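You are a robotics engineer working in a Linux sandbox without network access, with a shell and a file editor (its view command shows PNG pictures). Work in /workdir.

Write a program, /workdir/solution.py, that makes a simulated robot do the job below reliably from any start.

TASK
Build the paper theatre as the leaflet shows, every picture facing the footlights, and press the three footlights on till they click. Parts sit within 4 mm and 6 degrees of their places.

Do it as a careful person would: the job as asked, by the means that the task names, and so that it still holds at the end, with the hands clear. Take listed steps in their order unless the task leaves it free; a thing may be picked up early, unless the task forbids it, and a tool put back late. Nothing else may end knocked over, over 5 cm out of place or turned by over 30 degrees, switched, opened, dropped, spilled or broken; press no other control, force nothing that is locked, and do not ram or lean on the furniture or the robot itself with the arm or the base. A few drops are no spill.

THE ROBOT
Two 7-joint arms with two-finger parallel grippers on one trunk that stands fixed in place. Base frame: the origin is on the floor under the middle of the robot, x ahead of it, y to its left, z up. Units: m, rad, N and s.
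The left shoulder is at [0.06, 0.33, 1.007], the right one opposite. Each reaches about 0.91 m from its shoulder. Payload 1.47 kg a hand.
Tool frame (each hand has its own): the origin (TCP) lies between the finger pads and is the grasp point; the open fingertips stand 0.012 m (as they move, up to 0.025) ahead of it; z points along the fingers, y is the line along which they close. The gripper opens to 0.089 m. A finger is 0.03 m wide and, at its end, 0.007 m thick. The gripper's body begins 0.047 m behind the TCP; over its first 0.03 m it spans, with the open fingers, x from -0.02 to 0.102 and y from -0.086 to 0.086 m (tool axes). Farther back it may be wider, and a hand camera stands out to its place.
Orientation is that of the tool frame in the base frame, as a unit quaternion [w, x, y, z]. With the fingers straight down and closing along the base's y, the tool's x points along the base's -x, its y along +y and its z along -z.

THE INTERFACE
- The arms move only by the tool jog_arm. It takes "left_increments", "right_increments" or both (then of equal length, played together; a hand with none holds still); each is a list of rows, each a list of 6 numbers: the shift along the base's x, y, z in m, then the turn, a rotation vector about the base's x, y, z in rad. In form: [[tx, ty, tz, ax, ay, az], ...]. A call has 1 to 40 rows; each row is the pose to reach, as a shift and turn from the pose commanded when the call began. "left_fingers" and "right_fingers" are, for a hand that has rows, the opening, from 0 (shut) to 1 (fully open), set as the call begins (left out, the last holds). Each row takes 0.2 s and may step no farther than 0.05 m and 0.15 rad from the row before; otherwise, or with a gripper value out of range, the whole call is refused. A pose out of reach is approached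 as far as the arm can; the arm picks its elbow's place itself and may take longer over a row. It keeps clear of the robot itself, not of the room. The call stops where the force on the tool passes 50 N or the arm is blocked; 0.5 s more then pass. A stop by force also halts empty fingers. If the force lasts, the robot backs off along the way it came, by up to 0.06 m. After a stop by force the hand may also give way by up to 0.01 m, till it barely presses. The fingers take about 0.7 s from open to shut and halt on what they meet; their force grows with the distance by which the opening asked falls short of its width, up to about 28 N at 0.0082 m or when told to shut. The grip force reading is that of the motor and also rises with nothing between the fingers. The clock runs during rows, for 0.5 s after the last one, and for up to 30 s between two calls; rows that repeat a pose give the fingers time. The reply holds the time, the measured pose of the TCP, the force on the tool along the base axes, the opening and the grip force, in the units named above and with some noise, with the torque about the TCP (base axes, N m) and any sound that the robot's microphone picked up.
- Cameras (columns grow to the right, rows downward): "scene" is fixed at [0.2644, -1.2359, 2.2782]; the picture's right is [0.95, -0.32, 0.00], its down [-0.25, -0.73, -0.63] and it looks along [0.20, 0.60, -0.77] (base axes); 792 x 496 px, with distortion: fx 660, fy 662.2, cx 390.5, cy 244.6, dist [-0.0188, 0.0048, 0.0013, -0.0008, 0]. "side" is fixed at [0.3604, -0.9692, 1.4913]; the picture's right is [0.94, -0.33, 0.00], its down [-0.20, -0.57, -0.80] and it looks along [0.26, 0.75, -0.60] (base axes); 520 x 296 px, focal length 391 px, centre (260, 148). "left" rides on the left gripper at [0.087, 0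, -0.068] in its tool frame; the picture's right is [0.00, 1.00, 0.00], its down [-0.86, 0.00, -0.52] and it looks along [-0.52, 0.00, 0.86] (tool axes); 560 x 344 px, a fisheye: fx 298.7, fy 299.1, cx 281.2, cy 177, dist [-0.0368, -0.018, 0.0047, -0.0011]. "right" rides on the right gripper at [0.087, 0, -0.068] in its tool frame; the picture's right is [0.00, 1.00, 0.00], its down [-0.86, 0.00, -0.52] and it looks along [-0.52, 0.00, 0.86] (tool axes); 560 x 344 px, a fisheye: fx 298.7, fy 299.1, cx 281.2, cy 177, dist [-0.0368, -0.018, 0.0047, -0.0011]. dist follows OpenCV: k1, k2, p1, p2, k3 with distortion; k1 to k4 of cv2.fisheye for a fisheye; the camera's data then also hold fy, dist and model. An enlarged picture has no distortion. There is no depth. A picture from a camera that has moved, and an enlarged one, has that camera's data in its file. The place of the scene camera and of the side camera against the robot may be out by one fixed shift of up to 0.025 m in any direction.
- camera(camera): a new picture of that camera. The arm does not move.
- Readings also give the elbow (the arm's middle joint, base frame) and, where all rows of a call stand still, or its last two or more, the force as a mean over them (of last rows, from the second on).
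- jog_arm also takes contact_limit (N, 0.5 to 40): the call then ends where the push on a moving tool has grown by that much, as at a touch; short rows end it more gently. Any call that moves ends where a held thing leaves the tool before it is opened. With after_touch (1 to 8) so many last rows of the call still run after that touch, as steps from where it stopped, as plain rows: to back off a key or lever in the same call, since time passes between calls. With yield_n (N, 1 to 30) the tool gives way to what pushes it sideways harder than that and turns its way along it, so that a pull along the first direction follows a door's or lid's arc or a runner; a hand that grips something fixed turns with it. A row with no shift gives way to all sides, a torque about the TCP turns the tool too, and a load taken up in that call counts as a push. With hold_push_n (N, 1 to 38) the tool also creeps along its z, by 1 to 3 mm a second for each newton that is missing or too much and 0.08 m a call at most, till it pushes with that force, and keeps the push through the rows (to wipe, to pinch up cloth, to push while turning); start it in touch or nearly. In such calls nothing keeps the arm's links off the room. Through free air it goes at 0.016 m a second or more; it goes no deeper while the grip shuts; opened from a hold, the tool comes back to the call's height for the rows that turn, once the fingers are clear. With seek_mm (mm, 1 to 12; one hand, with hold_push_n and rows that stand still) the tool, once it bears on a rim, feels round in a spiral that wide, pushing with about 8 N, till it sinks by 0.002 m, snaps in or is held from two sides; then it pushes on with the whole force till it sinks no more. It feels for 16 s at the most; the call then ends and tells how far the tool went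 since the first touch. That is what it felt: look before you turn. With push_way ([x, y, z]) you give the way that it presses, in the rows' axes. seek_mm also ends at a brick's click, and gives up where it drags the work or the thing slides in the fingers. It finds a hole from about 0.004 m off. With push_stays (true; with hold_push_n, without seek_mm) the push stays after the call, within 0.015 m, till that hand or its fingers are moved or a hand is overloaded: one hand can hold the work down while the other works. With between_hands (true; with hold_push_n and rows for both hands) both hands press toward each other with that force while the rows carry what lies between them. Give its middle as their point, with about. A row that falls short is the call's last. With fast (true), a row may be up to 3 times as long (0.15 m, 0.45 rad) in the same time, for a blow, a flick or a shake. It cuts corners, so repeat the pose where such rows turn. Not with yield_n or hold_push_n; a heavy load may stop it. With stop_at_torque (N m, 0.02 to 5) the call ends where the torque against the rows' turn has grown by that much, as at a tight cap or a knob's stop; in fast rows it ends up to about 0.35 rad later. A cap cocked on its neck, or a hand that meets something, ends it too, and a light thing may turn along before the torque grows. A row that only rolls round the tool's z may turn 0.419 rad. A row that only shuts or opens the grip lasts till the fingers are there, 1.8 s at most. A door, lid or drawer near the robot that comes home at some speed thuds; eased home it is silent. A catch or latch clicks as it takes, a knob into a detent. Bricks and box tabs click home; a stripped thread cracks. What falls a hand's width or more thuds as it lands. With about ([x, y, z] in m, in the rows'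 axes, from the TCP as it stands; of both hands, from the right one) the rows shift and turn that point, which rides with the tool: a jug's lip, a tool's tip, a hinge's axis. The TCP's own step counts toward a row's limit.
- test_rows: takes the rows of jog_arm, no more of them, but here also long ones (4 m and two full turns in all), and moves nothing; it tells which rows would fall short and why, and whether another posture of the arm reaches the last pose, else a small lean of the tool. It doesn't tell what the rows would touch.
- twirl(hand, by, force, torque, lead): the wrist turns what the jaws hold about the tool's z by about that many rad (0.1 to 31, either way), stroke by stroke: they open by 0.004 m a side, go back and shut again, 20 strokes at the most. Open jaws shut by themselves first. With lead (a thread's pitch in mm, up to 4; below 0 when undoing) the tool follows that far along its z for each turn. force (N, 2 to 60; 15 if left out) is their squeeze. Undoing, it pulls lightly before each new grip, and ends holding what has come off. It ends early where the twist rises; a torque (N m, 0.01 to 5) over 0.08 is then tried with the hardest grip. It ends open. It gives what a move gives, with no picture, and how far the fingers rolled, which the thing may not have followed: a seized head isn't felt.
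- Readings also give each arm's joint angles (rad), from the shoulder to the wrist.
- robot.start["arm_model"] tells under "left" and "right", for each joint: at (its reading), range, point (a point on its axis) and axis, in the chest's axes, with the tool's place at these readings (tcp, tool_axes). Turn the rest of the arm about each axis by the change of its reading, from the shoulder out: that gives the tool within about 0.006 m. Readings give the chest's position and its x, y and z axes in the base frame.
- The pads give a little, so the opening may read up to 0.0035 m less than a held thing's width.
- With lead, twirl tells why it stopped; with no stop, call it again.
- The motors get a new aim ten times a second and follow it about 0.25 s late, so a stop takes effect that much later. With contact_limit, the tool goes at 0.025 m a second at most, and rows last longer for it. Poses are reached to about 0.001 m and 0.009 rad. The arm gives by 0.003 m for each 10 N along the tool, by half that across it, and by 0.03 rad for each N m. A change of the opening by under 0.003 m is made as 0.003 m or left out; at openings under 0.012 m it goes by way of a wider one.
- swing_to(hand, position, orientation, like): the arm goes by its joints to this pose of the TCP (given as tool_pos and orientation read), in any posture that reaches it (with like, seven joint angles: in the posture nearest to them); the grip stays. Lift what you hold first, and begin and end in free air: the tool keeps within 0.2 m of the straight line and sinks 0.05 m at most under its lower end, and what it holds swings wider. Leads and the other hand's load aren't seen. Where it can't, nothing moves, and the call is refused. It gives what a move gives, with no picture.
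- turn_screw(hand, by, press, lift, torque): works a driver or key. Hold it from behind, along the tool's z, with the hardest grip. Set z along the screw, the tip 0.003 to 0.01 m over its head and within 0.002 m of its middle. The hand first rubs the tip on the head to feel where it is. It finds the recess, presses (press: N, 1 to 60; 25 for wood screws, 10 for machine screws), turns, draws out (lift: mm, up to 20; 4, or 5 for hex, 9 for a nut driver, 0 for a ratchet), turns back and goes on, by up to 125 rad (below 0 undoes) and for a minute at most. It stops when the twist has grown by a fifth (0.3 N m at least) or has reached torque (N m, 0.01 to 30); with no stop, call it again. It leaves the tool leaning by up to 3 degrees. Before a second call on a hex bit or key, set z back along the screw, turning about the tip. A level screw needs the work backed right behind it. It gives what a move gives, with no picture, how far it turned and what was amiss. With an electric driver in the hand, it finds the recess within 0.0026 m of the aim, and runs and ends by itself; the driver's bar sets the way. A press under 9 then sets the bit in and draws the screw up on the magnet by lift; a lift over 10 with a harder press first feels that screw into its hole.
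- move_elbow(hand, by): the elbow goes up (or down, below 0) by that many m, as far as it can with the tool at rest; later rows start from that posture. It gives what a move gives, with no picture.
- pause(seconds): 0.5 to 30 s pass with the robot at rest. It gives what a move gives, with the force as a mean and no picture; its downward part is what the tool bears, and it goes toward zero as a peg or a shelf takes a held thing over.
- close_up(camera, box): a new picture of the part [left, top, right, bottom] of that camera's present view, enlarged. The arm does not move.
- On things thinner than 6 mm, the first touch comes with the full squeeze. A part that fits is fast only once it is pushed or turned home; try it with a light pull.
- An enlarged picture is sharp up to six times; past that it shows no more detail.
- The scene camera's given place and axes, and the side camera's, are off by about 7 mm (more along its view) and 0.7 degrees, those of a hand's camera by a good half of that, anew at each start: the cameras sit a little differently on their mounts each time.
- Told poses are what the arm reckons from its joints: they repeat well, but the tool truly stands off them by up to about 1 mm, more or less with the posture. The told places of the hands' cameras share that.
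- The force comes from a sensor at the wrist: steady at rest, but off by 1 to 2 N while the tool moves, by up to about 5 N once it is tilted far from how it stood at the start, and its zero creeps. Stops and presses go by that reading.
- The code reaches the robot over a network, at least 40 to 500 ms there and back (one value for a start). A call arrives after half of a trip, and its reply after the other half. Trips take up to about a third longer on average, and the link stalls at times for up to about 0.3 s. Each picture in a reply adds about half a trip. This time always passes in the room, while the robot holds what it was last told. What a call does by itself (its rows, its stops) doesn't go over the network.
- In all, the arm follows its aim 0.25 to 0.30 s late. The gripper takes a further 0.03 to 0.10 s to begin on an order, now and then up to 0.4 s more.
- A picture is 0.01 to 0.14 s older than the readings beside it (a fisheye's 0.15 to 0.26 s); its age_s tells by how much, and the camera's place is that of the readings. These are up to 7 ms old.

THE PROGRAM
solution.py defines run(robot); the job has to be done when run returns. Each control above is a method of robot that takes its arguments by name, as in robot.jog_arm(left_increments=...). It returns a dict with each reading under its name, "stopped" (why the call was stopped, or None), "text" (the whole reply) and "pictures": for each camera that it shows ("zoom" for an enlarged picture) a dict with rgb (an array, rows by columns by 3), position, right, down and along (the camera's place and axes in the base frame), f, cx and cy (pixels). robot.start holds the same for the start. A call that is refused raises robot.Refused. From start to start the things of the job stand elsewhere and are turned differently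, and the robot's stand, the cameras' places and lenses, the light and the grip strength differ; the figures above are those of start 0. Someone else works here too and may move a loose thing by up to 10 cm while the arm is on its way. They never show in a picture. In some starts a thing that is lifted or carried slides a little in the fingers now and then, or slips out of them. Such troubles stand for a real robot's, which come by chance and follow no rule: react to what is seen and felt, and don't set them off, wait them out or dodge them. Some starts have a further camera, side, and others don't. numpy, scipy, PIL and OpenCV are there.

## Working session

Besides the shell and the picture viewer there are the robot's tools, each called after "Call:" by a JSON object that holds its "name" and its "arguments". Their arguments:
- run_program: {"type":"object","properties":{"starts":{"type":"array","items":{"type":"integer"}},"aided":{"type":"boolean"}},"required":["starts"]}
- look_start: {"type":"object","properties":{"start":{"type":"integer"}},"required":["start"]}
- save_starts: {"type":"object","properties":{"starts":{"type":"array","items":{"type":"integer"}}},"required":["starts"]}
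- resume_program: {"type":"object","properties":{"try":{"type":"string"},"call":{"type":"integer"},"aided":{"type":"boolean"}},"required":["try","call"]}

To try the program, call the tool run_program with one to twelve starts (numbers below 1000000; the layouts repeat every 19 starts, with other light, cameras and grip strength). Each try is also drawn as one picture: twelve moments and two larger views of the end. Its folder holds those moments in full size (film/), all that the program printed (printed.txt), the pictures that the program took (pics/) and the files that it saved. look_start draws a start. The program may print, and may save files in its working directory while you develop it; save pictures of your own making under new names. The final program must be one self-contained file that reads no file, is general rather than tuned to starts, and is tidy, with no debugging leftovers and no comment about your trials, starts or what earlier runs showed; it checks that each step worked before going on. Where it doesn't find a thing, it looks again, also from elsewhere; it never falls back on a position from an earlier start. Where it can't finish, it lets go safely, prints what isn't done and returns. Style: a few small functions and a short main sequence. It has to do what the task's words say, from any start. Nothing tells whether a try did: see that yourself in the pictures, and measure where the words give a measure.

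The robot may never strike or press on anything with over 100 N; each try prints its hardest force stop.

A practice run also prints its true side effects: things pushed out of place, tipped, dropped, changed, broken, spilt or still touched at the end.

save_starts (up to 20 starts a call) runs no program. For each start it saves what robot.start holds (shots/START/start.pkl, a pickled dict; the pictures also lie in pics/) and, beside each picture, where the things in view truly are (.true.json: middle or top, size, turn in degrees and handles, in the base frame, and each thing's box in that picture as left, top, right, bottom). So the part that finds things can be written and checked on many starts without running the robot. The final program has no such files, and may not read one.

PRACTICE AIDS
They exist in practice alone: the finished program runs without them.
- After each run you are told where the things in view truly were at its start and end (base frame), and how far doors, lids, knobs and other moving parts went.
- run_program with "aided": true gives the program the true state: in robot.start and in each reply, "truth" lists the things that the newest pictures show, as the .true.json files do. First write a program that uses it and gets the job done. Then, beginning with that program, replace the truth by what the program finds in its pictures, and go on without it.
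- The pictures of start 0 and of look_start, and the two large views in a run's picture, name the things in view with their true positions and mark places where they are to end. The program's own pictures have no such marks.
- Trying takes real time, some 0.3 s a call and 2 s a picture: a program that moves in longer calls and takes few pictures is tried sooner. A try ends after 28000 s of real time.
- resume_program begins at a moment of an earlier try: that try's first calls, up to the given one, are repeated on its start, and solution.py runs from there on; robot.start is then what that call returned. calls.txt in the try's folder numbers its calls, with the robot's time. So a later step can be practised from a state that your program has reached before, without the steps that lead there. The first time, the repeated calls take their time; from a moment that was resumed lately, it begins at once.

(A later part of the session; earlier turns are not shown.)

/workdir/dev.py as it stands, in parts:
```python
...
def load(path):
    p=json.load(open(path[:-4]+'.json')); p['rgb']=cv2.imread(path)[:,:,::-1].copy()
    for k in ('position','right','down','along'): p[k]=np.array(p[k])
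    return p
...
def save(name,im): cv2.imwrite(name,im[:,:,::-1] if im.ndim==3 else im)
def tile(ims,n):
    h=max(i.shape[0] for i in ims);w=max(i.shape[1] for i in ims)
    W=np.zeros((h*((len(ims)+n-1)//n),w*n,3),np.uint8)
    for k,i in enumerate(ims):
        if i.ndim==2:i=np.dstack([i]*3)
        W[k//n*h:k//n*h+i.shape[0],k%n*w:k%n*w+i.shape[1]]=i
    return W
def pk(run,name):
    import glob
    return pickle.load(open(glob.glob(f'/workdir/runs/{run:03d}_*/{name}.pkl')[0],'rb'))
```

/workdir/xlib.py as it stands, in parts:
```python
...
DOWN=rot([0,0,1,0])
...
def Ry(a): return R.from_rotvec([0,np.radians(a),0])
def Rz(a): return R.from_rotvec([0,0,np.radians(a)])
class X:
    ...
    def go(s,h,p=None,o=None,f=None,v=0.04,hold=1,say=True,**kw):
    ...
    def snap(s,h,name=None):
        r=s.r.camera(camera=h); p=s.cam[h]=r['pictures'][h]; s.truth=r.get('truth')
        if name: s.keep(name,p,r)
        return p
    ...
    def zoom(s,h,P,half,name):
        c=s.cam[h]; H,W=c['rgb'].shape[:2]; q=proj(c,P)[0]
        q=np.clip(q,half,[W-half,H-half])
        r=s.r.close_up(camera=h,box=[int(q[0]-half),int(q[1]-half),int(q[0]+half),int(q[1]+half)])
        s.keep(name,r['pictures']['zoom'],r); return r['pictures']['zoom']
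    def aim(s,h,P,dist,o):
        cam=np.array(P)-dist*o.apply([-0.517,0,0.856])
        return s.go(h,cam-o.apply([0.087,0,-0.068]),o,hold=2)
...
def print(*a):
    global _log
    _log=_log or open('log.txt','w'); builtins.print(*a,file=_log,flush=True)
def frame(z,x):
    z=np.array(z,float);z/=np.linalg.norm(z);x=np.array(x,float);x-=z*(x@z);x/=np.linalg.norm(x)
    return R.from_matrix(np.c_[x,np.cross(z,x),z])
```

View /workdir/v/a.png

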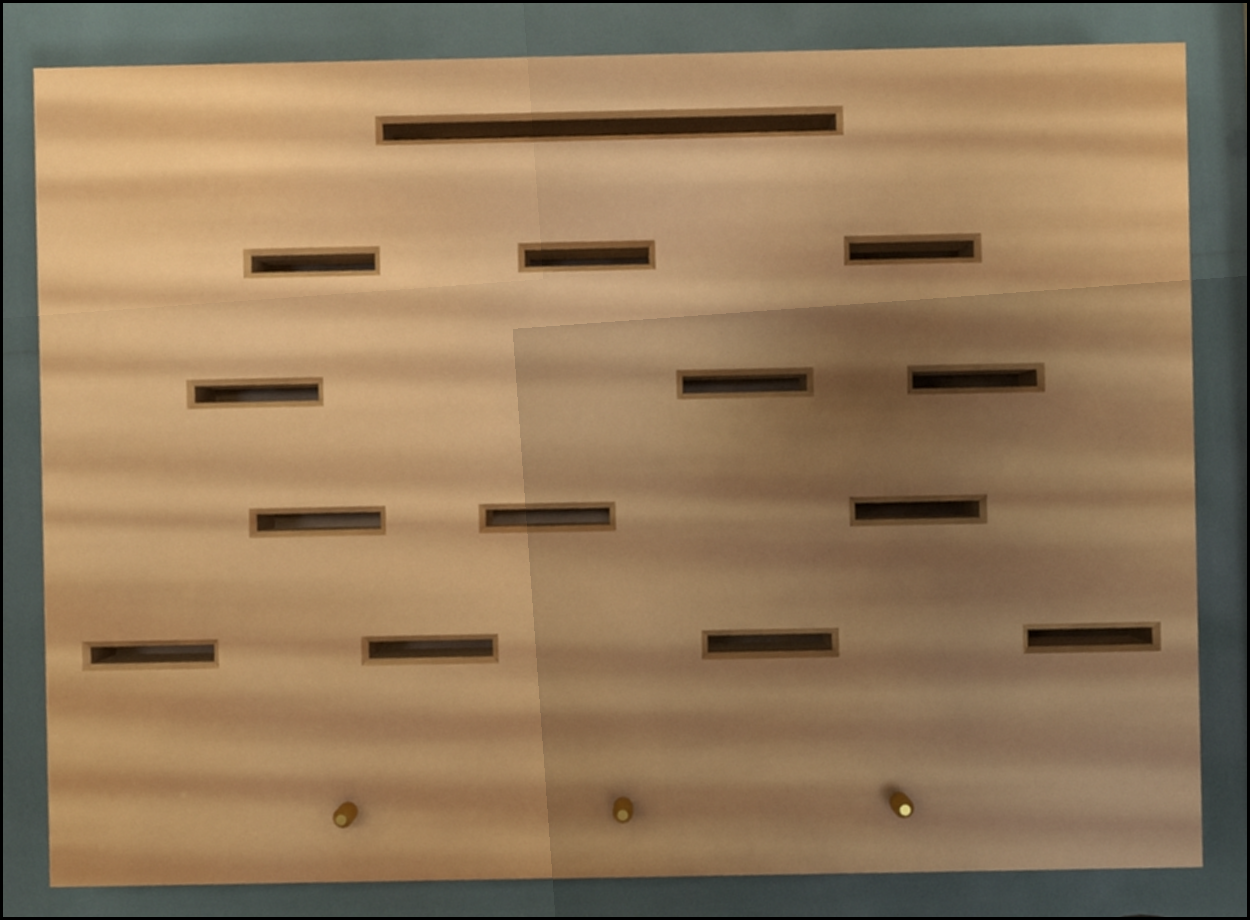

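```bash
cd /workdir; cat >> xlib.py <<'E'
def tip(w): return 0.055*np.sqrt(1-((w/2-0.009)/0.055)**2)-0.0299
def thing(tr,name,k=0): return [t for t in tr if t['name'].startswith(name)][k]
E
cat > e.py <<'E'
def run(robot):
    x=X(robot)
    t=thing(robot.start['truth'],'theatre'); yaw=t['yaw']; S=np.r_[t['centre'][:2],0.77]
    x.go('left',[0.4,0.35,1.05])
    x.go('right',[0.5,-0.2,1.02],Rz(-90)*DOWN,f=0.75)
    def pose(S,yaw,dz): return S+Rz(yaw).apply([-0.0275,-0.068,tip(0.0585)+dz]),Rz(yaw-90)*DOWN
    x.go('right',*pose(S,yaw,0.15))
    x.go('right',*pose(S,yaw,0.01))
    r=x.go('right',*pose(S,yaw,-0.005),contact_limit=3,v=0.002); print(r['text'])
    x.go('right',*pose(S,yaw,0.0005))
    x.snap('right','a0')
    r=x.go('right',f=0,hold=3)
    x.snap('right','a1')
    x.go('right',*pose(S,yaw,0.025),v=0.005)
    x.snap('scene','a2'); print(thing(x.truth,'theatre'))
    for y in (-30,-50,-70,-90):
        x.go('right',*pose(S+[0,-0.02,0],y,0.025),v=0.005)
        x.snap('scene',f'a{y}'); print(thing(x.truth,'theatre'))
    x.go('right',*pose(S+[-0.06,-0.02,0],-90,0.025),v=0.01)
    x.go('right',*pose(S+[-0.06,-0.02,0],-90,0.001),v=0.005)
    x.go('right',f=0.75,hold=3)
    x.go('right',*pose(S+[-0.06,-0.02,0],-90,0.1))
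    x.snap('scene','b0'); print(thing(x.truth,'theatre'))
    x.go('right',[0.52,-0.27,0.9],Rz(-90)*DOWN,f=0)
    x.go('right',[0.52,-0.27,0.773])
    x.snap('right','c0')
    r=x.go('right',[0.565,-0.27,0.773],contact_limit=15,v=0.003); print(r['text'])
    x.go('right',[0.52,-0.27,0.773])
    x.snap('right','c1')
    x.go('right',[0.5,-0.27,0.95])
E
cat xlib.py e.py > solution.py
```

```text
(no output)
```

Call:
{"name": "run_program", "arguments": {"starts": [5], "aided": true}}

```text
start 5: the program ran to its end; ended at 47 s after 31 calls; force stops 0; side effects: none; picture: runs/007_start5/film.png
truly, at the start (base frame, m): theatre stage middle [0.652, -0.066, 0.758], turned -6.0 degrees; night sky backdrop middle [0.768, 0.185, 0.814], turned -90.0 degrees; pine cut-out middle [0.71, 0.26, 0.81], turned -90.0 degrees; pine cut-out middle [0.77, -0.445, 0.81], turned -90.0 degrees; cottage cut-out middle [0.645, -0.295, 0.782], turned -90.0 degrees; left oak cut-out middle [0.772, -0.377, 0.809], turned -90.0 degrees; right oak cut-out middle [0.708, 0.113, 0.809], turned -90.0 degrees; deer cut-out middle [0.645, 0.186, 0.785], turned -90.0 degrees; fern cut-out middle [0.645, 0.26, 0.77], turned -90.0 degrees; fern cut-out middle [0.645, -0.435, 0.77], turned -90.0 degrees; fox cut-out middle [0.645, 0.11, 0.774], turned -90.0 degrees; toadstool cut-out middle [0.645, -0.365, 0.769], turned -90.0 degrees; hare cut-out middle [0.59, 0.26, 0.773], turned -90.0 degrees; left curtain pillar middle [0.708, 0.183, 0.819], turned -90.0 degrees; right curtain pillar middle [0.772, -0.292, 0.819], turned -90.0 degrees; star crest middle [0.59, 0.155, 0.768], turned -90.0 degrees
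truly, at the end (base frame, m): theatre stage middle [0.65, -0.084, 0.758], turned -56.0 degrees; night sky backdrop middle [0.768, 0.185, 0.814], turned -90.0 degrees; pine cut-out middle [0.71, 0.26, 0.81], turned -90.0 degrees; pine cut-out middle [0.781, -0.454, 0.81], turned -94.0 degrees; cottage cut-out middle [0.666, -0.297, 0.782], turned -93.0 degrees; left oak cut-out middle [0.782, -0.387, 0.809], turned -94.0 degrees; right oak cut-out middle [0.708, 0.113, 0.809], turned -90.0 degrees; deer cut-out middle [0.645, 0.186, 0.785], turned -90.0 degrees; fern cut-out middle [0.645, 0.26, 0.77], turned -90.0 degrees; fern cut-out middle [0.657, -0.436, 0.77], turned -94.0 degrees; fox cut-out middle [0.645, 0.11, 0.774], turned -90.0 degrees; toadstool cut-out middle [0.662, -0.367, 0.769], turned -94.0 degrees; hare cut-out middle [0.59, 0.26, 0.773], turned -90.0 degrees; left curtain pillar middle [0.708, 0.183, 0.819], turned -90.0 degrees; right curtain pillar middle [0.786, -0.302, 0.819], turned -94.0 degrees; star crest middle [0.59, 0.155, 0.768], turned -90.0 degrees
```

```bash
cd /workdir; cat runs/007_start5/log.txt | grep -v "^left_\|^right_\|^chest" | sed 's/ q \[[^]]*\]//' | cut -c1-260; 
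python3 -c "
from dev import *
save('v/a.png',tile([cv2.resize(pk(7,n)['rgb'],(560,344)) for n in ('a1','a-50','b0','c0','c1')],3))
"
```

```text
left t 1.9 [0.4  0.35 1.05] err [-0.3 -0.3  0.6] [-0.1  0.   0.1] F [-0.2, -0.5, -0.2] [0.08, -0.03, 0.0] w 0.0888 0.0 None
right t 5.4 [ 0.5  -0.2   1.02] err [0.1 0.1 0. ] [-0.2 -0.   0.2] F [0.5, -0.1, 0.1] [0.02, 0.07, 0.0] w 0.0667 0.0 None
right t 7.1 [ 0.6175 -0.1308  0.9412] err [-0.2 -0.  -0.5] [-0.2 -0.1  0.1] F [0.4, -0.4, 0.2] [0.06, 0.05, 0.0] w 0.0667 0.1 None
right t 8.8 [ 0.6175 -0.1308  0.8012] err [ 0.6 -0.8 -0.5] [-0.2 -0.1  0.1] F [0.2, 0.1, -0.1] [-0.01, 0.04, 0.0] w 0.0667 0.1 None
right t 11.2 [ 0.6175 -0.1308  0.7862] err [ 0.1 -0.1  3.5] [-0.2 -0.1  0.1] F [0.1, 0.1, 0.2] [-0.02, 0.02, 0.0] w 0.0667 0.2 stopped in row 9 (right hand): the force on the tool changed by as much as was asked; the commanded pose now lies on the row's line, 
 0]]
stopped in row 9 (right hand): the force on the tool changed by as much as was asked; the commanded pose now lies on the row's line, as far along as the tool got
clock: 11.2
right joints allow a turn about the tool's z of: [4.712, -2.443]
stopped in row 9 (right hand): the force on the tool changed by as much as was asked; the commanded pose now lies on the row's line, as far along as the tool got
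right t 12.4 [ 0.6175 -0.1308  0.7917] err [-0.  -0.3 -0.1] [-0.2 -0.1  0.1] F [0.4, -0.1, -0.2] [0.01, 0.06, -0.01] w 0.0667 0.0 None
right t 14.3 [ 0.6175 -0.1308  0.7917] err [ 0.1 -0.  -0.1] [ 0.1 -0.1  0.2] F [1.9, -0.1, 0.1] [0.04, 0.51, -0.02] w 0.0589 28.3 None
right t 16.5 [ 0.6175 -0.1308  0.8162] err [-0.   0.1  0.1] [-0.2  0.   0.3] F [0.3, 1.1, -5.8] [-0.1, 0.06, 0.09] w 0.0589 27.8 None
{'name': 'theatre stage', 'centre': [0.651, -0.069, 0.77], 'size': [0.23, 0.164, 0.036], 'yaw': -6.0, 'tilt': 9, 'foot_top_z': [0.74, 0.801]}
right t 18.6 [ 0.5942 -0.1311  0.8162] err [-0.1 -0.3 -0.5] [ 0.2 -0.1  0. ] F [0.3, 1.0, -4.9] [-0.07, -0.04, 0.06] w 0.0589 27.2 None
{'name': 'theatre stage', 'centre': [0.65, -0.088, 0.77], 'size': [0.23, 0.164, 0.036], 'yaw': -30.0, 'tilt': 9, 'foot_top_z': [0.74, 0.8]}
right t 21.0 [ 0.5822 -0.1086  0.8162] err [-0.3 -0.2 -0.1] [-0.2 -0.2  0.3] F [0.7, 0.6, -5.3] [0.0, 0.02, 0.17] w 0.0589 27.5 None
{'name': 'theatre stage', 'centre': [0.649, -0.086, 0.77], 'size': [0.23, 0.164, 0.036], 'yaw': -49.0, 'tilt': 9, 'foot_top_z': [0.74, 0.8]}
right t 22.7 [ 0.5787 -0.0834  0.8162] err [ 0.8 -7.5  0.3] [-0.2  0.1  6.6] F [-0.4, -0.5, 0.3] [0.08, -0.04, -0.01] w 0.0 20.1 stopped in row 5 (right hand): the held thing left the tool; the commanded pose is now the measured one
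 0.0, 1.0]]
stopped in row 5 (right hand): the held thing left the tool; the commanded pose is now the measured one
{'name': 'theatre stage', 'centre': [0.65, -0.084, 0.758], 'size': [0.23, 0.164, 0.036], 'yaw': -56.0, 'tilt': 0, 'foot_top_z': [0.74, 0.776]}
right t 25.3 [ 0.584  -0.0585  0.8162] err [-0.2 -0.3 -0.2] [-0.2  0.2  0.1] F [0.5, -0.5, 0.0] [0.07, 0.07, -0.01] w 0.0 21.7 None
{'name': 'theatre stage', 'centre': [0.65, -0.084, 0.758], 'size': [0.23, 0.164, 0.036], 'yaw': -56.0, 'tilt': 0, 'foot_top_z': [0.74, 0.776]}
right t 27.8 [ 0.524  -0.0585  0.8162] err [ 0.1 -0.3 -0.5] [-0.1 -0.   0.1] F [0.5, 0.1, -0.2] [0.0, 0.08, -0.01] w 0.0 21.4 None
right t 29.8 [ 0.524  -0.0585  0.7922] err [0.3 0.2 2.2] [-0.1 -0.1  0.1] F [-1.6, -0.6, 5.1] [0.03, 0.06, -0.01] w 0.0 21.7 None
right t 32.3 [ 0.524  -0.0585  0.7922] err [0.6 0.4 2. ] [-0.1 -0.  -0. ] F [0.6, 0.1, -0.1] [-0.01, 0.1, -0.01] w 0.0664 0.0 None
right t 33.8 [ 0.524  -0.0585  0.8912] err [ 0.1 -0.1 -0.1] [-0.1 -0.  -0. ] F [0.7, 0.2, 0.0] [-0.02, 0.1, 0.0] w 0.0664 0.0 None
{'name': 'theatre stage', 'centre': [0.65, -0.084, 0.758], 'size': [0.23, 0.164, 0.036], 'yaw': -56.0, 'tilt': 0, 'foot_top_z': [0.74, 0.776]}
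right t 37.6 [ 0.52 -0.27  0.9 ] err [ 0.5 -0.3 -0.3] [-0.1 -0.1 -0. ] F [0.4, -0.3, 0.2] [0.05, 0.06, 0.0] w 0.0 23.3 None
right t 39.3 [ 0.52  -0.27   0.773] err [-0.2 -0.5 -1. ] [-0.2 -0.  -0. ] F [0.6, -0.3, 0.5] [0.06, 0.09, 0.0] w 0.0 22.1 None
right t 43.5 [ 0.565 -0.27   0.773] err [-0.8  0.6  0.1] [-0.1  0.1 -0. ] F [-2.9, 1.1, 1.3] [0.0, 0.12, -0.01] w 0.0 22.9 None
clock: 43.5
right joints allow a turn about the tool's z of: [5.236, -2.269]
right t 44.8 [ 0.52  -0.27   0.773] err [-0.5  0.4 -0.5] [-0.1 -0.1 -0. ] F [0.3, -0.1, -0.3] [0.03, 0.05, 0.0] w 0.0 22.8 None
right t 46.9 [ 0.5  -0.27  0.95] err [ 0.4  0.  -0.2] [ 0.1  0.1 -0. ] F [0.3, -0.3, -0.2] [0.05, 0.05, 0.0] w 0.0 22.6 None
```

```bash
cd /workdir; mkdir -p src; cat > src/vis0.py <<'E'
import cv2
import numpy as np
from scipy.optimize import least_squares
from scipy.spatial.transform import Rotation
MM = 0.001

def pose(x=0.0, y=0.0, z=0.0, rx=0.0, ry=0.0, rz=0.0):
    m = np.eye(4)
    m[:3, :3] = Rotation.from_rotvec([rx, ry, rz], degrees=True).as_matrix()
    m[:3, 3] = x, y, z
    return m
inv = np.linalg.inv
def apply(m, pts): return np.asarray(pts, float) @ np.swapaxes(m[..., :3, :3], -1, -2) + m[..., None, :3, 3]
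def six(m): return np.r_[m[:3, 3], Rotation.from_matrix(m[:3, :3]).as_rotvec(degrees=True)]

class View:
    def __init__(self, picture, fix=np.eye(4)):
        self.rgb = picture['rgb'].astype(np.float32)
        self.f, self.centre = picture['f'], np.array([picture['cx'], picture['cy']]) - OFF
        self.told = np.eye(4)
        self.told[:3, :3] = Rotation.from_matrix(np.c_[picture['right'], picture['down'], picture['along']]).as_matrix()
        self.told[:3, 3] = np.array(picture['position']) / MM
        self.pose = self.told @ fix
    def pixels(self, pts):
        p = (pts - self.pose[:3, 3]) @ self.pose[:3, :3]
        return self.centre + self.f * p[..., :2] / np.maximum(p[..., 2:], 1)
OFF = 0.5
def sample(img, px):
    px = px.astype(np.float32)
    return cv2.remap(img, px[..., 0], px[..., 1], cv2.INTER_LINEAR, borderValue=(np.nan,) * 3)

def rectangle(x, y, z, w, d, step, sign):
    out = []
    for n, half, span in (((1, 0), w, d), ((-1, 0), w, d), ((0, 1), d, w), ((0, -1), d, w)):
        k = max(1, int(span / step))
        for t in ((np.arange(k) + .5) / k - .5) * span:
            out.append([x + n[0] * half / 2 + abs(n[1]) * t, y + n[1] * half / 2 + abs(n[0]) * t, z, sign * n[0], sign * n[1], 0])
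    return np.array(out)
SLOTS = [(0, 68, 90.8)] + [(u, v, 24.8) for v, us in ((42, (-60, -5, 60)), (16, (-72, 26, 72)), (-10, (-60, -14, 60)), (-36, (-94, -38, 30, 94))) for u in us]
STAGE = np.vstack([rectangle(0, 0, 0, 230, 164, 5, -1)] + [rectangle(u, v, -1.2, w, 3.4, 5, 1) for u, v, w in SLOTS])

def edge_hits(view, place, edges, reach):
    pts, nrm = edges[:, :3], edges[:, 3:]
    t = np.linspace(-reach, reach, 41)
    tang = np.cross(nrm, [0, 0, 1])
    red = cv2.GaussianBlur(view.rgb[..., 0], (0, 0), 0.8)
    prof = sum(sample(red, view.pixels(apply(place, (pts + k * tang)[:, None] + t[:, None] * nrm[:, None]))) for k in (-1, -.5, 0, .5, 1)) / 5
    g = prof[:, 2:] - prof[:, :-2]
    ok = np.isfinite(g).all(1); g = np.nan_to_num(g)
    i = g[:, 1:-1].argmax(1) + 1; r = np.arange(len(i))
    a, b, c = g[r, i - 1], g[r, i], g[r, i + 1]
    ok &= (b > 3) & (b > a) & (b > c)
    at = t[i + 1] + (t[1] - t[0]) * 0.5 * (a - c) / np.minimum(a - 2 * b + c, -1e-6)
    hit = (pts + at[:, None] * nrm)[ok]
    px = view.pixels(apply(place, hit)); d = view.pixels(apply(place, hit + tang[ok])) - px
    n = d[:, ::-1] * [1, -1] / np.linalg.norm(d, axis=1)[:, None]
    return pts[ok], px, n * (np.linalg.norm(apply(place, hit) - view.pose[:3, 3], axis=1) / view.f)[:, None]
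def misfit(view, place, hits):
    pts, px, n = hits
    return ((view.pixels(apply(place, pts)) - px) * n).sum(1)
E
cat > /tmp/t.py <<'E'
import sys; sys.path+=['/workdir','/workdir/src']
from dev import pk
from vis0 import *
np.set_printoptions(precision=2,suppress=True,linewidth=150)
S0=pose(619,-46,770,0,0,-93.5)
P=[];T=[]
for k in range(5):
    vs=[View(pk(5,f'st{k}{j}')) for j in range(4)]; S=S0
    for reach in (6,3,1.5,1):
        H=[edge_hits(v,S,STAGE,reach) for v in vs]
        r=least_squares(lambda x:np.concatenate([misfit(v,S@pose(*x),h) for v,h in zip(vs,H)]),np.zeros(6),loss='cauchy',f_scale=reach/8)
        S=S@pose(*r.x)
    print(k,six(S),len(r.fun),np.median(abs(r.fun))); P.append(inv(vs[0].told)@S);T.append(vs[0].told)
r=least_squares(lambda x:np.concatenate([six(inv(S0@pose(x[6],x[7],x[8],0,0,x[9]))@t@pose(*x[:6])@p)*[1,1,1,8,8,8] for t,p in zip(T,P)]),np.zeros(10))
print(r.x);print(r.fun.reshape(-1,6)/[1,1,1,8,8,8])
for k in range(5):
    p=pk(5,f'st{k}0'); rd=p['read']; M=np.eye(4); M[:3,:3]=Rotation.from_quat(rd['right_orientation'],scalar_first=True).as_matrix(); M[:3,3]=np.array(rd['right_tool_pos'])*1000
    print(six(inv(M)@View(p).told))
E
python3 /tmp/t.py
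```

```text
0 [617.52 -45.91 770.47   0.15  -0.46 -92.92] 494 0.071883782322564
1 [618.16 -44.19 770.58  -0.42  -0.28 -92.85] 460 0.042115879273693736
2 [619.37 -43.64 770.27  -0.34   0.29 -92.9 ] 504 0.041906953976828386
3 [620.21 -43.46 770.5   -0.36   0.34 -92.88] 544 0.06044897445612831
4 [618.37 -43.78 770.14  -0.49  -0.16 -92.95] 524 0.05348433680546617
[ 0.64  2.99 -0.11  0.4   0.14  0.08 -0.73  0.25  0.71  0.54]
[[ 0.11 -0.17  0.11  0.1   0.13 -0.02]
 [ 0.05  0.13 -0.01  0.03 -0.03  0.03]
 [ 0.01 -0.25 -0.12  0.02  0.05  0.01]
 [-0.08  0.11 -0.1  -0.03  0.08 -0.  ]
 [-0.09  0.19  0.11 -0.06 -0.01 -0.02]]
[ 85.54   0.13 -68.62 -24.38 -24.39  87.49]
[ 85.81   1.03 -67.94 -24.27 -24.36  87.44]
[ 86.95   0.77 -67.5  -24.37 -24.38  87.41]
[ 87.07   1.35 -67.67 -24.26 -24.33  87.46]
[ 86.19   0.87 -68.   -24.43 -24.26  87.51]
```

```bash
cd /workdir; cat > e.py <<'E'
def run(robot):
    x=X(robot); tr=robot.start['truth']
    S=np.array([0.619,-0.046,0.77])
    def settle(h):
        for i in range(2):
            x.last=robot.pause(seconds=0.5); print('   ',x.last['clock'],x.last[h+'_tool_pos'],x.last[h+'_orientation'])
    x.go('right',[0.42,-0.4,1.05],Rz(-40)*DOWN)
    x.go('left',[0.5,0.15,1.05],Rz(30)*DOWN)
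    for k,(psi,tilt,d) in enumerate(((20,5,0.26),(90,31,0.26),(150,20,0.26))):
        x.aim('left',S,d,Rz(psi)*Ry(tilt)*DOWN)
        settle('left')
        p=x.snap('left'); print(p['position'])
        p=x.zoom('left',S,140,f'st{k}'); print(p['position'])
        settle('left')
    x.go('left',[0.5,0.15,1.05],Rz(40)*DOWN)
    L=np.array([0.64,0.232,0.80])
    o=frame([0.7,0,-0.7],[0,-1,0])*Ry(31.2)
    x.aim('left',L,0.36,o); settle('left'); x.snap('left','L')
    x.zoom('left',L-[0,0,0.02],125,'rackL')
    for i,t in enumerate(tr):
        if t['centre'][1]>0.1: x.zoom('left',t['centre'],max(34,int(max(t['size'])*480)),f'c{i}')
    x.go('left',[0.42,0.3,1.05],Rz(90)*DOWN)
    L=np.array([0.65,-0.316,0.79])
    o=frame([0.8,0,-0.6],[0,1,0])*Ry(31.2)
    x.aim('right',L,0.32,o); settle('right'); x.snap('right','R')
    x.zoom('right',L-[0,0,0.03],150,'rackR')
    for i,t in enumerate(tr):
        if t['centre'][1]<-0.15: x.zoom('right',t['centre'],max(36,int(max(t['size'])*500)),f'c{i}')
    x.zoom('right',[0.54,-0.312,0.765],30,'lamp0')
    x.aim('right',[0.63,-0.316,0.76],0.34,Rz(-90)*Ry(25)*DOWN); settle('right'); x.snap('right','R2')
    x.zoom('right',[0.63,-0.316,0.76],120,'rackR2')
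    x.zoom('right',[0.54,-0.312,0.765],30,'lamp1')
    x.go('right',[0.42,-0.4,1.05],Rz(-90)*DOWN)
    x.aim('left',[0.63,0.232,0.76],0.34,Rz(90)*Ry(25)*DOWN); settle('left'); x.snap('left','L2')
    x.zoom('left',[0.63,0.232,0.76],120,'rackL2')
    print(list(robot.close_up(camera='left',box=[0,0,560,344])))
E
cat xlib.py e.py > solution.py
```

```text
(no output)
```

Call:
{"name": "run_program", "arguments": {"starts": [11], "aided": true}}

```text
start 11: the program ran to its end; ended at 57 s after 64 calls; force stops 0; side effects: none; picture: runs/008_start11/film.png
truly, at the start (base frame, m): theatre stage middle [0.619, -0.046, 0.758], turned -94.0 degrees; night sky backdrop middle [0.726, 0.226, 0.814], turned -94.0 degrees; pine cut-out middle [0.673, 0.305, 0.81], turned -94.0 degrees; pine cut-out middle [0.725, -0.399, 0.81], turned -92.0 degrees; cottage cut-out middle [0.606, -0.244, 0.782], turned -92.0 degrees; left oak cut-out middle [0.729, -0.331, 0.809], turned -92.0 degrees; right oak cut-out middle [0.661, 0.158, 0.809], turned -94.0 degrees; deer cut-out middle [0.603, 0.235, 0.785], turned -94.0 degrees; fern cut-out middle [0.608, 0.309, 0.77], turned -94.0 degrees; fern cut-out middle [0.6, -0.384, 0.77], turned -92.0 degrees; fox cut-out middle [0.598, 0.16, 0.774], turned -94.0 degrees; toadstool cut-out middle [0.603, -0.314, 0.769], turned -92.0 degrees; hare cut-out middle [0.554, 0.313, 0.773], turned -94.0 degrees; left curtain pillar middle [0.666, 0.228, 0.819], turned -94.0 degrees; right curtain pillar middle [0.733, -0.246, 0.819], turned -92.0 degrees; star crest middle [0.546, 0.209, 0.768], turned -94.0 degrees
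truly, at the end (base frame, m): theatre stage middle [0.619, -0.046, 0.758], turned -94.0 degrees; night sky backdrop middle [0.726, 0.226, 0.814], turned -94.0 degrees; pine cut-out middle [0.673, 0.305, 0.81], turned -94.0 degrees; pine cut-out middle [0.725, -0.399, 0.81], turned -92.0 degrees; cottage cut-out middle [0.606, -0.244, 0.782], turned -92.0 degrees; left oak cut-out middle [0.729, -0.331, 0.809], turned -92.0 degrees; right oak cut-out middle [0.661, 0.158, 0.809], turned -94.0 degrees; deer cut-out middle [0.603, 0.235, 0.785], turned -94.0 degrees; fern cut-out middle [0.608, 0.309, 0.77], turned -94.0 degrees; fern cut-out middle [0.6, -0.384, 0.77], turned -92.0 degrees; fox cut-out middle [0.598, 0.16, 0.774], turned -94.0 degrees; toadstool cut-out middle [0.603, -0.314, 0.769], turned -92.0 degrees; hare cut-out middle [0.554, 0.313, 0.773], turned -94.0 degrees; left curtain pillar middle [0.666, 0.228, 0.819], turned -94.0 degrees; right curtain pillar middle [0.733, -0.246, 0.819], turned -92.0 degrees; star crest middle [0.546, 0.209, 0.768], turned -94.0 degrees
```

```bash
cd /workdir; cat runs/008_start11/log.txt | sed 's/ F \[.* q / q /' | cut -c1-200 | head -60; 
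python3 -c "
from dev import *
save('v/a.png',tile([pk(8,n)['rgb'] for n in ('rackL','rackR','rackL2','rackR2','lamp0','st1')],3))
"
```

```text
right t 2.4 [ 0.42 -0.4   1.05] err [-0.1  0.   0.2] [ 0.2 -0.2  0.1] q [0.949, -0.672, -0.846, 2.154, -0.483, 1.48, -2.175] None
left t 4.2 [0.5  0.15 1.05] err [ 0.  -0.3 -0.1] [ 0.   0.  -0.2] q [0.632, -0.014, -0.241, 1.819, -0.003, 1.337, -2.229] None
left t 6.5 [ 0.5873 -0.0575  0.9281] err [-0.2 -0.6  0.2] [ 0.   0.1 -0.1] q [0.654, 0.764, -0.082, 1.042, 0.129, 1.393, -2.225] None
    7.6 [0.587, -0.0579, 0.9283] [-0.044, -0.173, 0.984, -0.007]
    8.7 [0.587, -0.0579, 0.9282] [-0.045, -0.173, 0.984, -0.007]
[ 0.5124 -0.0852  1.0039]
[ 0.5124 -0.0853  1.0039]
    10.0 [0.587, -0.0579, 0.9283] [-0.045, -0.173, 0.984, -0.007]
    11.1 [0.587, -0.0579, 0.9283] [-0.045, -0.173, 0.984, -0.007]
left t 14.1 [ 0.619  -0.007   0.9269] err [-0.4  0.1 -0. ] [ 0.1  0.1 -0.1] q [0.511, 0.515, -0.138, 1.566, 0.705, 0.963, -1.557] None
    15.2 [0.6187, -0.007, 0.927] [-0.189, -0.681, 0.682, -0.188]
    16.3 [0.6187, -0.0069, 0.9269] [-0.189, -0.681, 0.682, -0.188]
[ 0.6195 -0.0464  1.0301]
[ 0.6194 -0.0464  1.0301]
    17.6 [0.6187, -0.007, 0.927] [-0.189, -0.681, 0.682, -0.188]
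    18.7 [0.6187, -0.007, 0.927] [-0.189, -0.681, 0.682, -0.188]
left t 21.5 [ 0.6118 -0.0418  0.9315] err [-0.   0.   0.5] [-0.1  0.1 -0.3] q [1.035, 0.513, -0.524, 1.644, 0.34, 0.714, -0.138] None
    22.7 [0.6118, -0.0418, 0.932] [0.046, 0.951, -0.257, 0.167]
    23.8 [0.6118, -0.0418, 0.932] [0.046, 0.951, -0.257, 0.167]
[ 0.6626 -0.0709  1.0255]
[ 0.6626 -0.0709  1.0255]
    25.1 [0.6118, -0.0418, 0.932] [0.046, 0.951, -0.257, 0.167]
    26.2 [0.6118, -0.0418, 0.932] [0.046, 0.951, -0.257, 0.167]
left t 30.0 [0.5  0.15 1.05] err [-0.2  0.1  0.6] [ 0.  -0.1  0.2] q [0.759, -0.019, -0.367, 1.822, -0.007, 1.335, -2.044] None
left t 32.8 [0.4584 0.2716 0.9816] err [-0.4 -0.5 -0.4] [-0.   0.   0.1] q [0.759, -0.824, -0.813, 2.894, 0.274, 0.155, -2.14] None
    33.8 [0.4581, 0.2711, 0.9813] [0.085, -0.557, 0.701, -0.436]
    34.9 [0.4581, 0.2711, 0.9813] [0.085, -0.557, 0.701, -0.436]
left t 38.7 [0.42 0.3  1.05] err [-0.5 -0.1  0.3] [-0.  -0.2  0.2] q [0.302, -0.412, -0.178, 2.197, -0.073, 1.349, -1.414] None
right t 41.7 [ 0.4766 -0.3556  0.9201] err [ 0.  -0.7  0.2] [-0.1  0.   0.2] q [0.953, -1.037, -1.555, 2.836, -0.548, 0.058, -2.058] None
    42.8 [0.4766, -0.3564, 0.9203] [0.134, 0.523, 0.696, 0.474]
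    43.8 [0.4766, -0.3564, 0.9203] [0.134, 0.523, 0.696, 0.474]
right t 47.5 [ 0.63   -0.3298  0.9997] err [ 0.8 -0.  -0.3] [ 0.2  0.  -0. ] q [2.105, -0.705, -1.909, 1.518, -0.229, 1.311, -1.431] None
    48.6 [0.6306, -0.33, 0.9993] [-0.154, 0.69, 0.69, 0.154]
    49.7 [0.6306, -0.33, 0.9993] [-0.154, 0.69, 0.69, 0.154]
right t 52.2 [ 0.42 -0.4   1.05] err [-0.2 -0.2  0.3] [-0.2 -0.  -0.2] q [0.89, -0.63, -0.815, 2.155, -0.447, 1.461, -1.337] None
left t 54.4 [0.63   0.2458 0.9997] err [ 0.2 -0.7 -0.3] [-0.1 -0.1 -0.1] q [0.218, 0.347, -0.288, 1.559, 0.552, 1.314, -1.787] None
    55.5 [0.63, 0.2454, 0.9992] [0.152, 0.691, -0.69, 0.153]
    56.5 [0.63, 0.2454, 0.9992] [0.152, 0.691, -0.69, 0.153]
['stopped', 'text', '0.44 times; it has an f, cx and cy of its own', 'truth', 'pictures']
```

View /workdir/v/a.png

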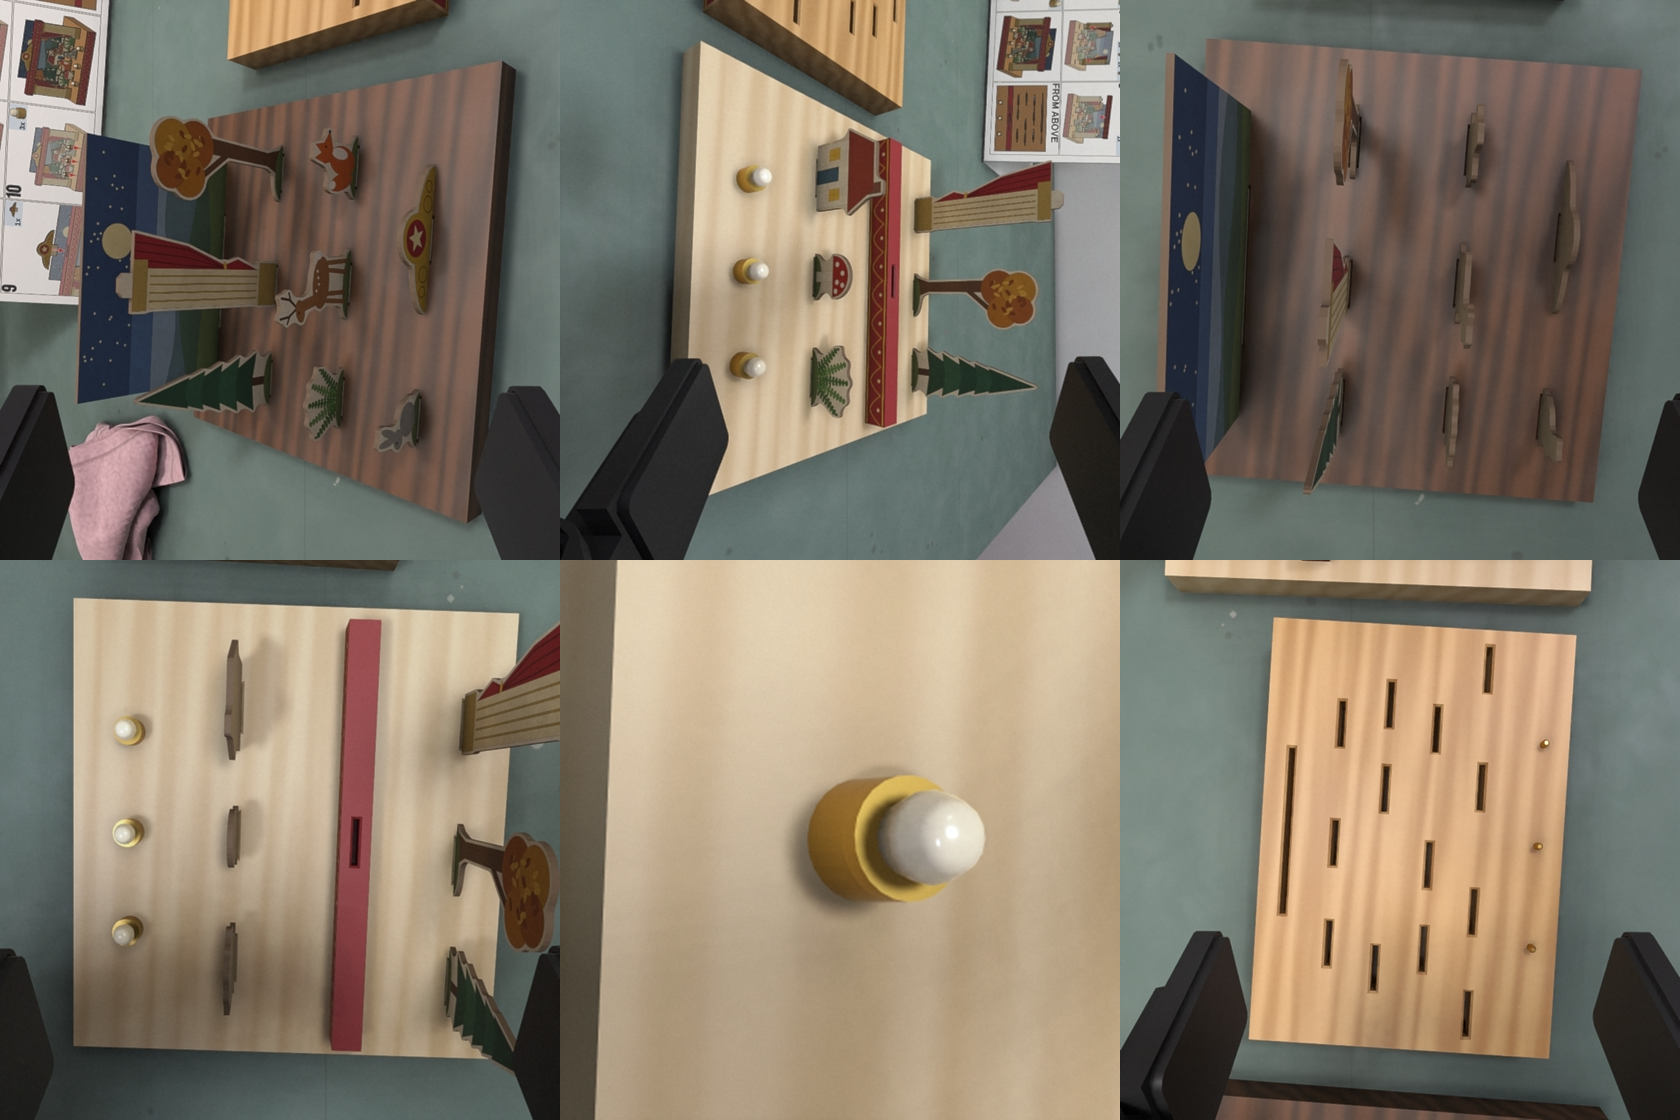

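```bash
cd /workdir; cat > /tmp/t.py <<'E'
import sys; sys.path+=['/workdir','/workdir/src']
from dev import pk,save,tile
from vis0 import *
import pickle
np.set_printoptions(precision=2,suppress=True,linewidth=150)
S0=pose(619,-46,770,0,0,-93.5)
P=[];T=[]
def tool(p,h):
    rd=p['read']; M=np.eye(4); M[:3,:3]=Rotation.from_quat(rd[h+'_orientation'],scalar_first=True).as_matrix(); M[:3,3]=np.array(rd[h+'_tool_pos'])*1000
    return M
for k in range(3):
    vs=[View(pk(8,f'st{k}'))]; S=S0
    for reach in (6,3,1.5,1):
        H=[edge_hits(v,S,STAGE,reach) for v in vs]
        r=least_squares(lambda x:np.concatenate([misfit(v,S@pose(*x),h) for v,h in zip(vs,H)]),np.zeros(6),loss='cauchy',f_scale=reach/8)
        S=S@pose(*r.x)
    print(k,six(S),len(r.fun),np.median(abs(r.fun)),six(inv(tool(pk(8,f'st{k}'),'left'))@vs[0].told)); P.append(inv(vs[0].told)@S);T.append(vs[0].told)
r=least_squares(lambda x:np.concatenate([six(inv(S0@pose(x[6],x[7],x[8],0,0,x[9]))@t@pose(*x[:6])@p)*[1,1,1,8,8,8] for t,p in zip(T,P)]+[[x[8]]]),np.zeros(10))
print(r.x);print(r.fun[:-1].reshape(-1,6)/[1,1,1,8,8,8])
for n,h in (('rackL','left'),('rackL2','left'),('rackR','right'),('rackR2','right')): print(six(inv(tool(pk(8,n),h))@View(pk(8,n)).told))
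FIX={'left':pose(*r.x[:6]),'right':pose(0.64,2.99,0.5,0.4,0.14,0.08)}
def ground(v,px,z):
    d=v.pose[:3,:3]@np.r_[(np.array(px)-v.centre)/v.f,1]; return v.pose[:3,3]+d*(z-v.pose[2,3])/d[2]
RK={}
for h,n,c in (('left','rackL2',[(87,39),(520,70),(473,501),(89,473)]),('right','rackR2',[(73,38),(518,53),(73,486),(480,498)])):
    v=View(pk(8,n),FIX[h]); print([ground(v,p,758) for p in c])
    S=pose(636,232,758,0,0,-94.3) if h=='left' else pose(632,-315,758,0,0,-92.3); w,d=245,245; sg=-1
    for reach in (12,5,2,1):
        E=rectangle(0,0,0,w,d,4,sg)
        if h=='left': v.rgb[...,0]=(pk(8,n)['rgb'].astype(float)@[2,-2,0])
        Hh=edge_hits(v,S,E,reach)
        r=least_squares(lambda x:misfit(v,S@pose(x[0],x[1],0,0,0,x[2]),(Hh[0]*[1+x[3]/w,1+x[4]/d,1],)+Hh[1:]),np.zeros(5),loss='cauchy',f_scale=reach/8)
        x=r.x; S=S@pose(x[0],x[1],0,0,0,x[2]); w+=x[3]; d+=x[4]
    print(h,six(S),w,d); RK[h]=S
tr=pk(8,'rackL')['truth']
import json
tr=json.load(open('shots/11/pics/000_scene.true.json'))['things']
ims=[]
for i,t in enumerate(tr):
    if i==0: continue
    h='left' if t['centre'][1]>0 else 'right'
    c=apply(inv(RK[h]),[np.array(t['centre'])*1000])[0]; print(i,t['name'],c)
pickle.dump((FIX,RK),open('cal11.pkl','wb'))
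E
python3 /tmp/t.py
```

```text
0 [619.31 -39.36 763.01   0.01   0.57 -93.24] 322 0.05248427383787421 [ 86.03  -0.18 -68.16 -24.53 -24.39  87.39]
1 [612.88 -47.17 762.6   -0.65   0.13 -93.5 ] 324 0.10726970106818887 [ 86.92  -0.67 -68.23 -24.41 -24.44  87.41]
2 [615.48 -51.38 762.35  -0.37  -0.42 -93.37] 324 0.05764268566045558 [ 86.93  -0.31 -67.92 -24.32 -24.37  87.47]
[-4.09 -0.28 -7.54 -0.26 -0.48 -0.05  0.2   0.19  0.02  0.08]
[[-0.05 -0.01  0.11  0.05  0.04  0.02]
 [ 0.07  0.04  0.06 -0.02 -0.06 -0.03]
 [-0.03 -0.04 -0.15  0.03  0.05  0.01]]
[ 86.89  -0.58 -67.63 -24.44 -24.56  87.54]
[ 86.75  -0.52 -68.1  -24.43 -24.42  87.58]
[ 85.57   0.52 -67.45 -24.26 -24.36  87.6 ]
[ 86.15   1.1  -68.14 -24.34 -24.36  87.45]
[array([744.12,  99.65, 758.  ]), array([505.87, 116.29, 758.  ]), array([522.31, 365.18, 758.  ]), array([751.52, 349.06, 758.  ])]
left [508.49 241.27 758.    -0.    -0.   -94.11] 250.6833778167502 -10.157320482928043
[array([ 518.7 , -186.23,  758.  ]), array([ 759.15, -193.59,  758.  ]), array([ 510.61, -437.11,  758.  ]), array([ 746.6 , -444.34,  758.  ])]
right [ 635.14 -315.23  758.     -0.     -0.    -91.85] 251.11487126607963 240.90124422167864
1 night sky backdrop [ -0.35 218.05  56.  ]
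2 pine cut-out [-75.35 159.52  52.  ]
3 pine cut-out [80.82 92.52 52.  ]
4 cottage cut-out [-70.25 -31.43  24.  ]
5 left oak cut-out [12.73 94.32 51.  ]
6 right oak cut-out [ 72.13 158.08  51.  ]
7 deer cut-out [-0.52 94.72 27.  ]
8 fern cut-out [-74.69  94.4   12.  ]
9 fern cut-out [ 69.87 -32.9   12.  ]
10 fox cut-out [74.65 95.1  16.  ]
11 toadstool cut-out [ -0.19 -32.17  11.  ]
12 hare cut-out [-74.81  40.25  15.  ]
13 left curtain pillar [  1.95 158.06  61.  ]
14 right curtain pillar [-72.36  95.57  61.  ]
15 star crest [29.5  39.73 10.  ]
```

```bash
cd /workdir; cat > /tmp/t2.py <<'E'
import sys; sys.path+=['/workdir','/workdir/src']
from dev import pk,save,tile
from vis0 import *
import pickle
np.set_printoptions(precision=2,suppress=True,linewidth=150)
def tool(rd,h):
    M=np.eye(4); M[:3,:3]=Rotation.from_quat(rd[h+'_orientation'],scalar_first=True).as_matrix(); M[:3,3]=np.array(rd[h+'_tool_pos'])*1000
    return M
for s in (0,1,3,6,7,11,15,18):
    st=pickle.load(open(f'shots/{s}/start.pkl','rb'))
    print(s,*[np.r_[tool(st,h)[:2,3].round(),six(inv(tool(st,h))@View(st['pictures'][h]).told)[:3]] for h in ('left','right')])
S0=pose(619,-46,770,0,0,-93.5)
for h,sets in (('right',[[pk(5,f'st{k}{j}') for j in range(4)] for k in range(5)]),('left',[[pk(8,f'st{k}')] for k in range(3)])):
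  P=[];T=[];T2=[]
  for ps in sets:
    vs=[View(p) for p in ps]; S=S0
    for reach in (6,3,1.5,1):
        H=[edge_hits(v,S,STAGE,reach) for v in vs]
        r=least_squares(lambda x:np.concatenate([misfit(v,S@pose(*x),h) for v,h in zip(vs,H)]),np.zeros(6),loss='cauchy',f_scale=reach/8)
        S=S@pose(*r.x)
    P.append(inv(vs[0].told)@S);T.append(vs[0].told); t=vs[0].told.copy(); t[:3,3]=apply(tool(ps[0]['read'],h),[[86.6,0,-68]])[0]; T2.append(t); print(t[:3,3]-T[-1][:3,3])
  for TT in (T,T2):
    r=least_squares(lambda x:np.concatenate([six(inv(S0@pose(x[6],x[7],x[8],0,0,x[9]))@t@pose(*x[:6])@p)*[1,1,1,4,4,4] for t,p in zip(TT,P)]+[[x[8]*.1]]),np.zeros(10))
    print(h,r.x,np.std(r.fun[:-1].reshape(-1,6)[:,:3]))
E
python3 /tmp/t2.py
```

```text
0 [440.   145.    86.5    0.33 -68.1 ] [ 303.   -648.     85.8     0.96  -67.4 ]
1 [436.   156.    86.    -0.23 -68.2 ] [ 478.   -338.     85.5    -0.23  -68.  ]
3 [395.  550.   86.8   0.7 -68.1] [ 388.   -253.     85.97    0.93  -67.67]
6 [337.  619.   86.3   0.3 -68. ] [ 447.  -118.    85.2    0.1  -67.6]
7 [346.  610.   86.    0.2 -67.9] [ 446.  -672.    85.9   -0.5  -67.8]
11 [436.  154.   86.2  -0.1 -67.9] [ 438.   -148.     85.17   -0.86  -67.77]
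15 [467.  647.   86.   -0.1 -68. ] [ 394.   -242.     86.27   -1.17  -67.38]
18 [440.   144.    86.2   -0.14 -68.1 ] [ 441.   -238.     85.7    -0.03  -67.5 ]
[-1.11  0.49 -0.22]
[-1.03  0.65  0.46]
[-0.82  0.41  0.34]
[-1.17  0.88  0.04]
[-0.87  0.41  0.08]
right [ 0.63  2.98 -0.04  0.41  0.14  0.07 -0.73  0.25  0.64  0.55] 0.12355672672689565
right [ 0.69  3.08 -0.41  0.4   0.13  0.09 -1.2  -0.76  1.17  0.53] 0.19927867346385908
[-0.61 -0.03 -0.1 ]
[-0.67  0.15 -0.36]
[-0.44 -0.1  -0.04]
left [-4.06 -0.2  -7.86 -0.26 -0.48 -0.05  0.18  0.15  0.35  0.08] 0.0675389358376625
left [-4.17 -0.36 -7.2  -0.26 -0.48 -0.05  0.24 -0.3  -0.48  0.08] 0.07826653083633027
```

```bash
cd /workdir; cat > /tmp/t3.py <<'E'
import sys; sys.path+=['/workdir','/workdir/src']
from dev import pk,save,tile
from vis0 import *
import pickle
np.set_printoptions(precision=2,suppress=True,linewidth=150)
FIX,RK=pickle.load(open('cal11.pkl','rb'))
for h,n in (('left','rackL2'),('right','rackR2')):
    v=View(pk(8,n),FIX[h])
    S=pose(631,232.5,760,0,0,-94.3) if h=='left' else pose(635,-315,760,0,0,-92.3); w,d=250,240
    if h=='left': v.rgb[...,0]=(pk(8,n)['rgb'].astype(float)@[2,-2,0])
    for reach in (5,2,1):
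        Hh=edge_hits(v,S,rectangle(0,0,0,w,d,4,-1),reach)
        r=least_squares(lambda x:misfit(v,S@pose(x[0],x[1],x[3],0,0,x[2]),Hh),np.zeros(4),loss='cauchy',f_scale=reach/8)
        x=r.x; S=S@pose(x[0],x[1],x[3],0,0,x[2])
    print(h,six(S)); S[2,3]=760; RK[h]=S
C={1:('left',0,97.5,2),2:('left',-75,37.5,0),3:('right',80,92.5,0),4:('right',-70,-32.5,0),5:('right',10,92.5,-2),6:('left',75,37.5,2),7:('left',0,-27.5,0),8:('left',-75,-27.5,0),9:('right',70,-32.5,0),10:('left',75,-27.5,0),11:('right',0,-32.5,0),12:('left',-75,-82.5,0),13:('left',-5,37.5,2),14:('right',-65,92.5,-2),15:('left',30,-82.5,0)}
out={}
for i,(h,u,v,l) in C.items():
    V=View(pk(8,f'c{i}'),FIX[h]); M=RK[h]@pose(u,v,-7,l,0,0)@pose(0,-1.5,7)
    x,z=np.meshgrid(np.arange(-400,400)/4+.125,np.arange(560,-40,-1)/4-.125)
    out[i]=np.nan_to_num(sample(V.rgb,V.pixels(apply(M,np.stack([x,0*x,z],-1))))).astype(np.uint8)
pickle.dump(out,open('faces.pkl','wb'))
def grid(i,w,top):
    im=np.clip(out[i]*1.3,0,255).astype(np.uint8); im[::40,::4]=(0,255,255); im[::4,::40]=(0,255,255); im[::2,400]=(255,0,255); im[560,::2]=(255,0,255)
    return im[560-top*4:,400-w*4:400+w*4]
a=np.hstack([grid(i,35,140) for i in (2,3,5,6,13,14)]); b=np.hstack([grid(i,w,70) for i,w in ((4,35),(7,30),(9,30),(10,25),(11,20),(12,22),(15,48))])
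save('v/a.png',np.vstack([a,b]))
E
python3 /tmp/t3.py
```

```text
left [633.62 232.36 758.99  -0.    -0.   -94.06]
right [ 635.15 -315.12  759.44   -0.     -0.    -91.85]
```

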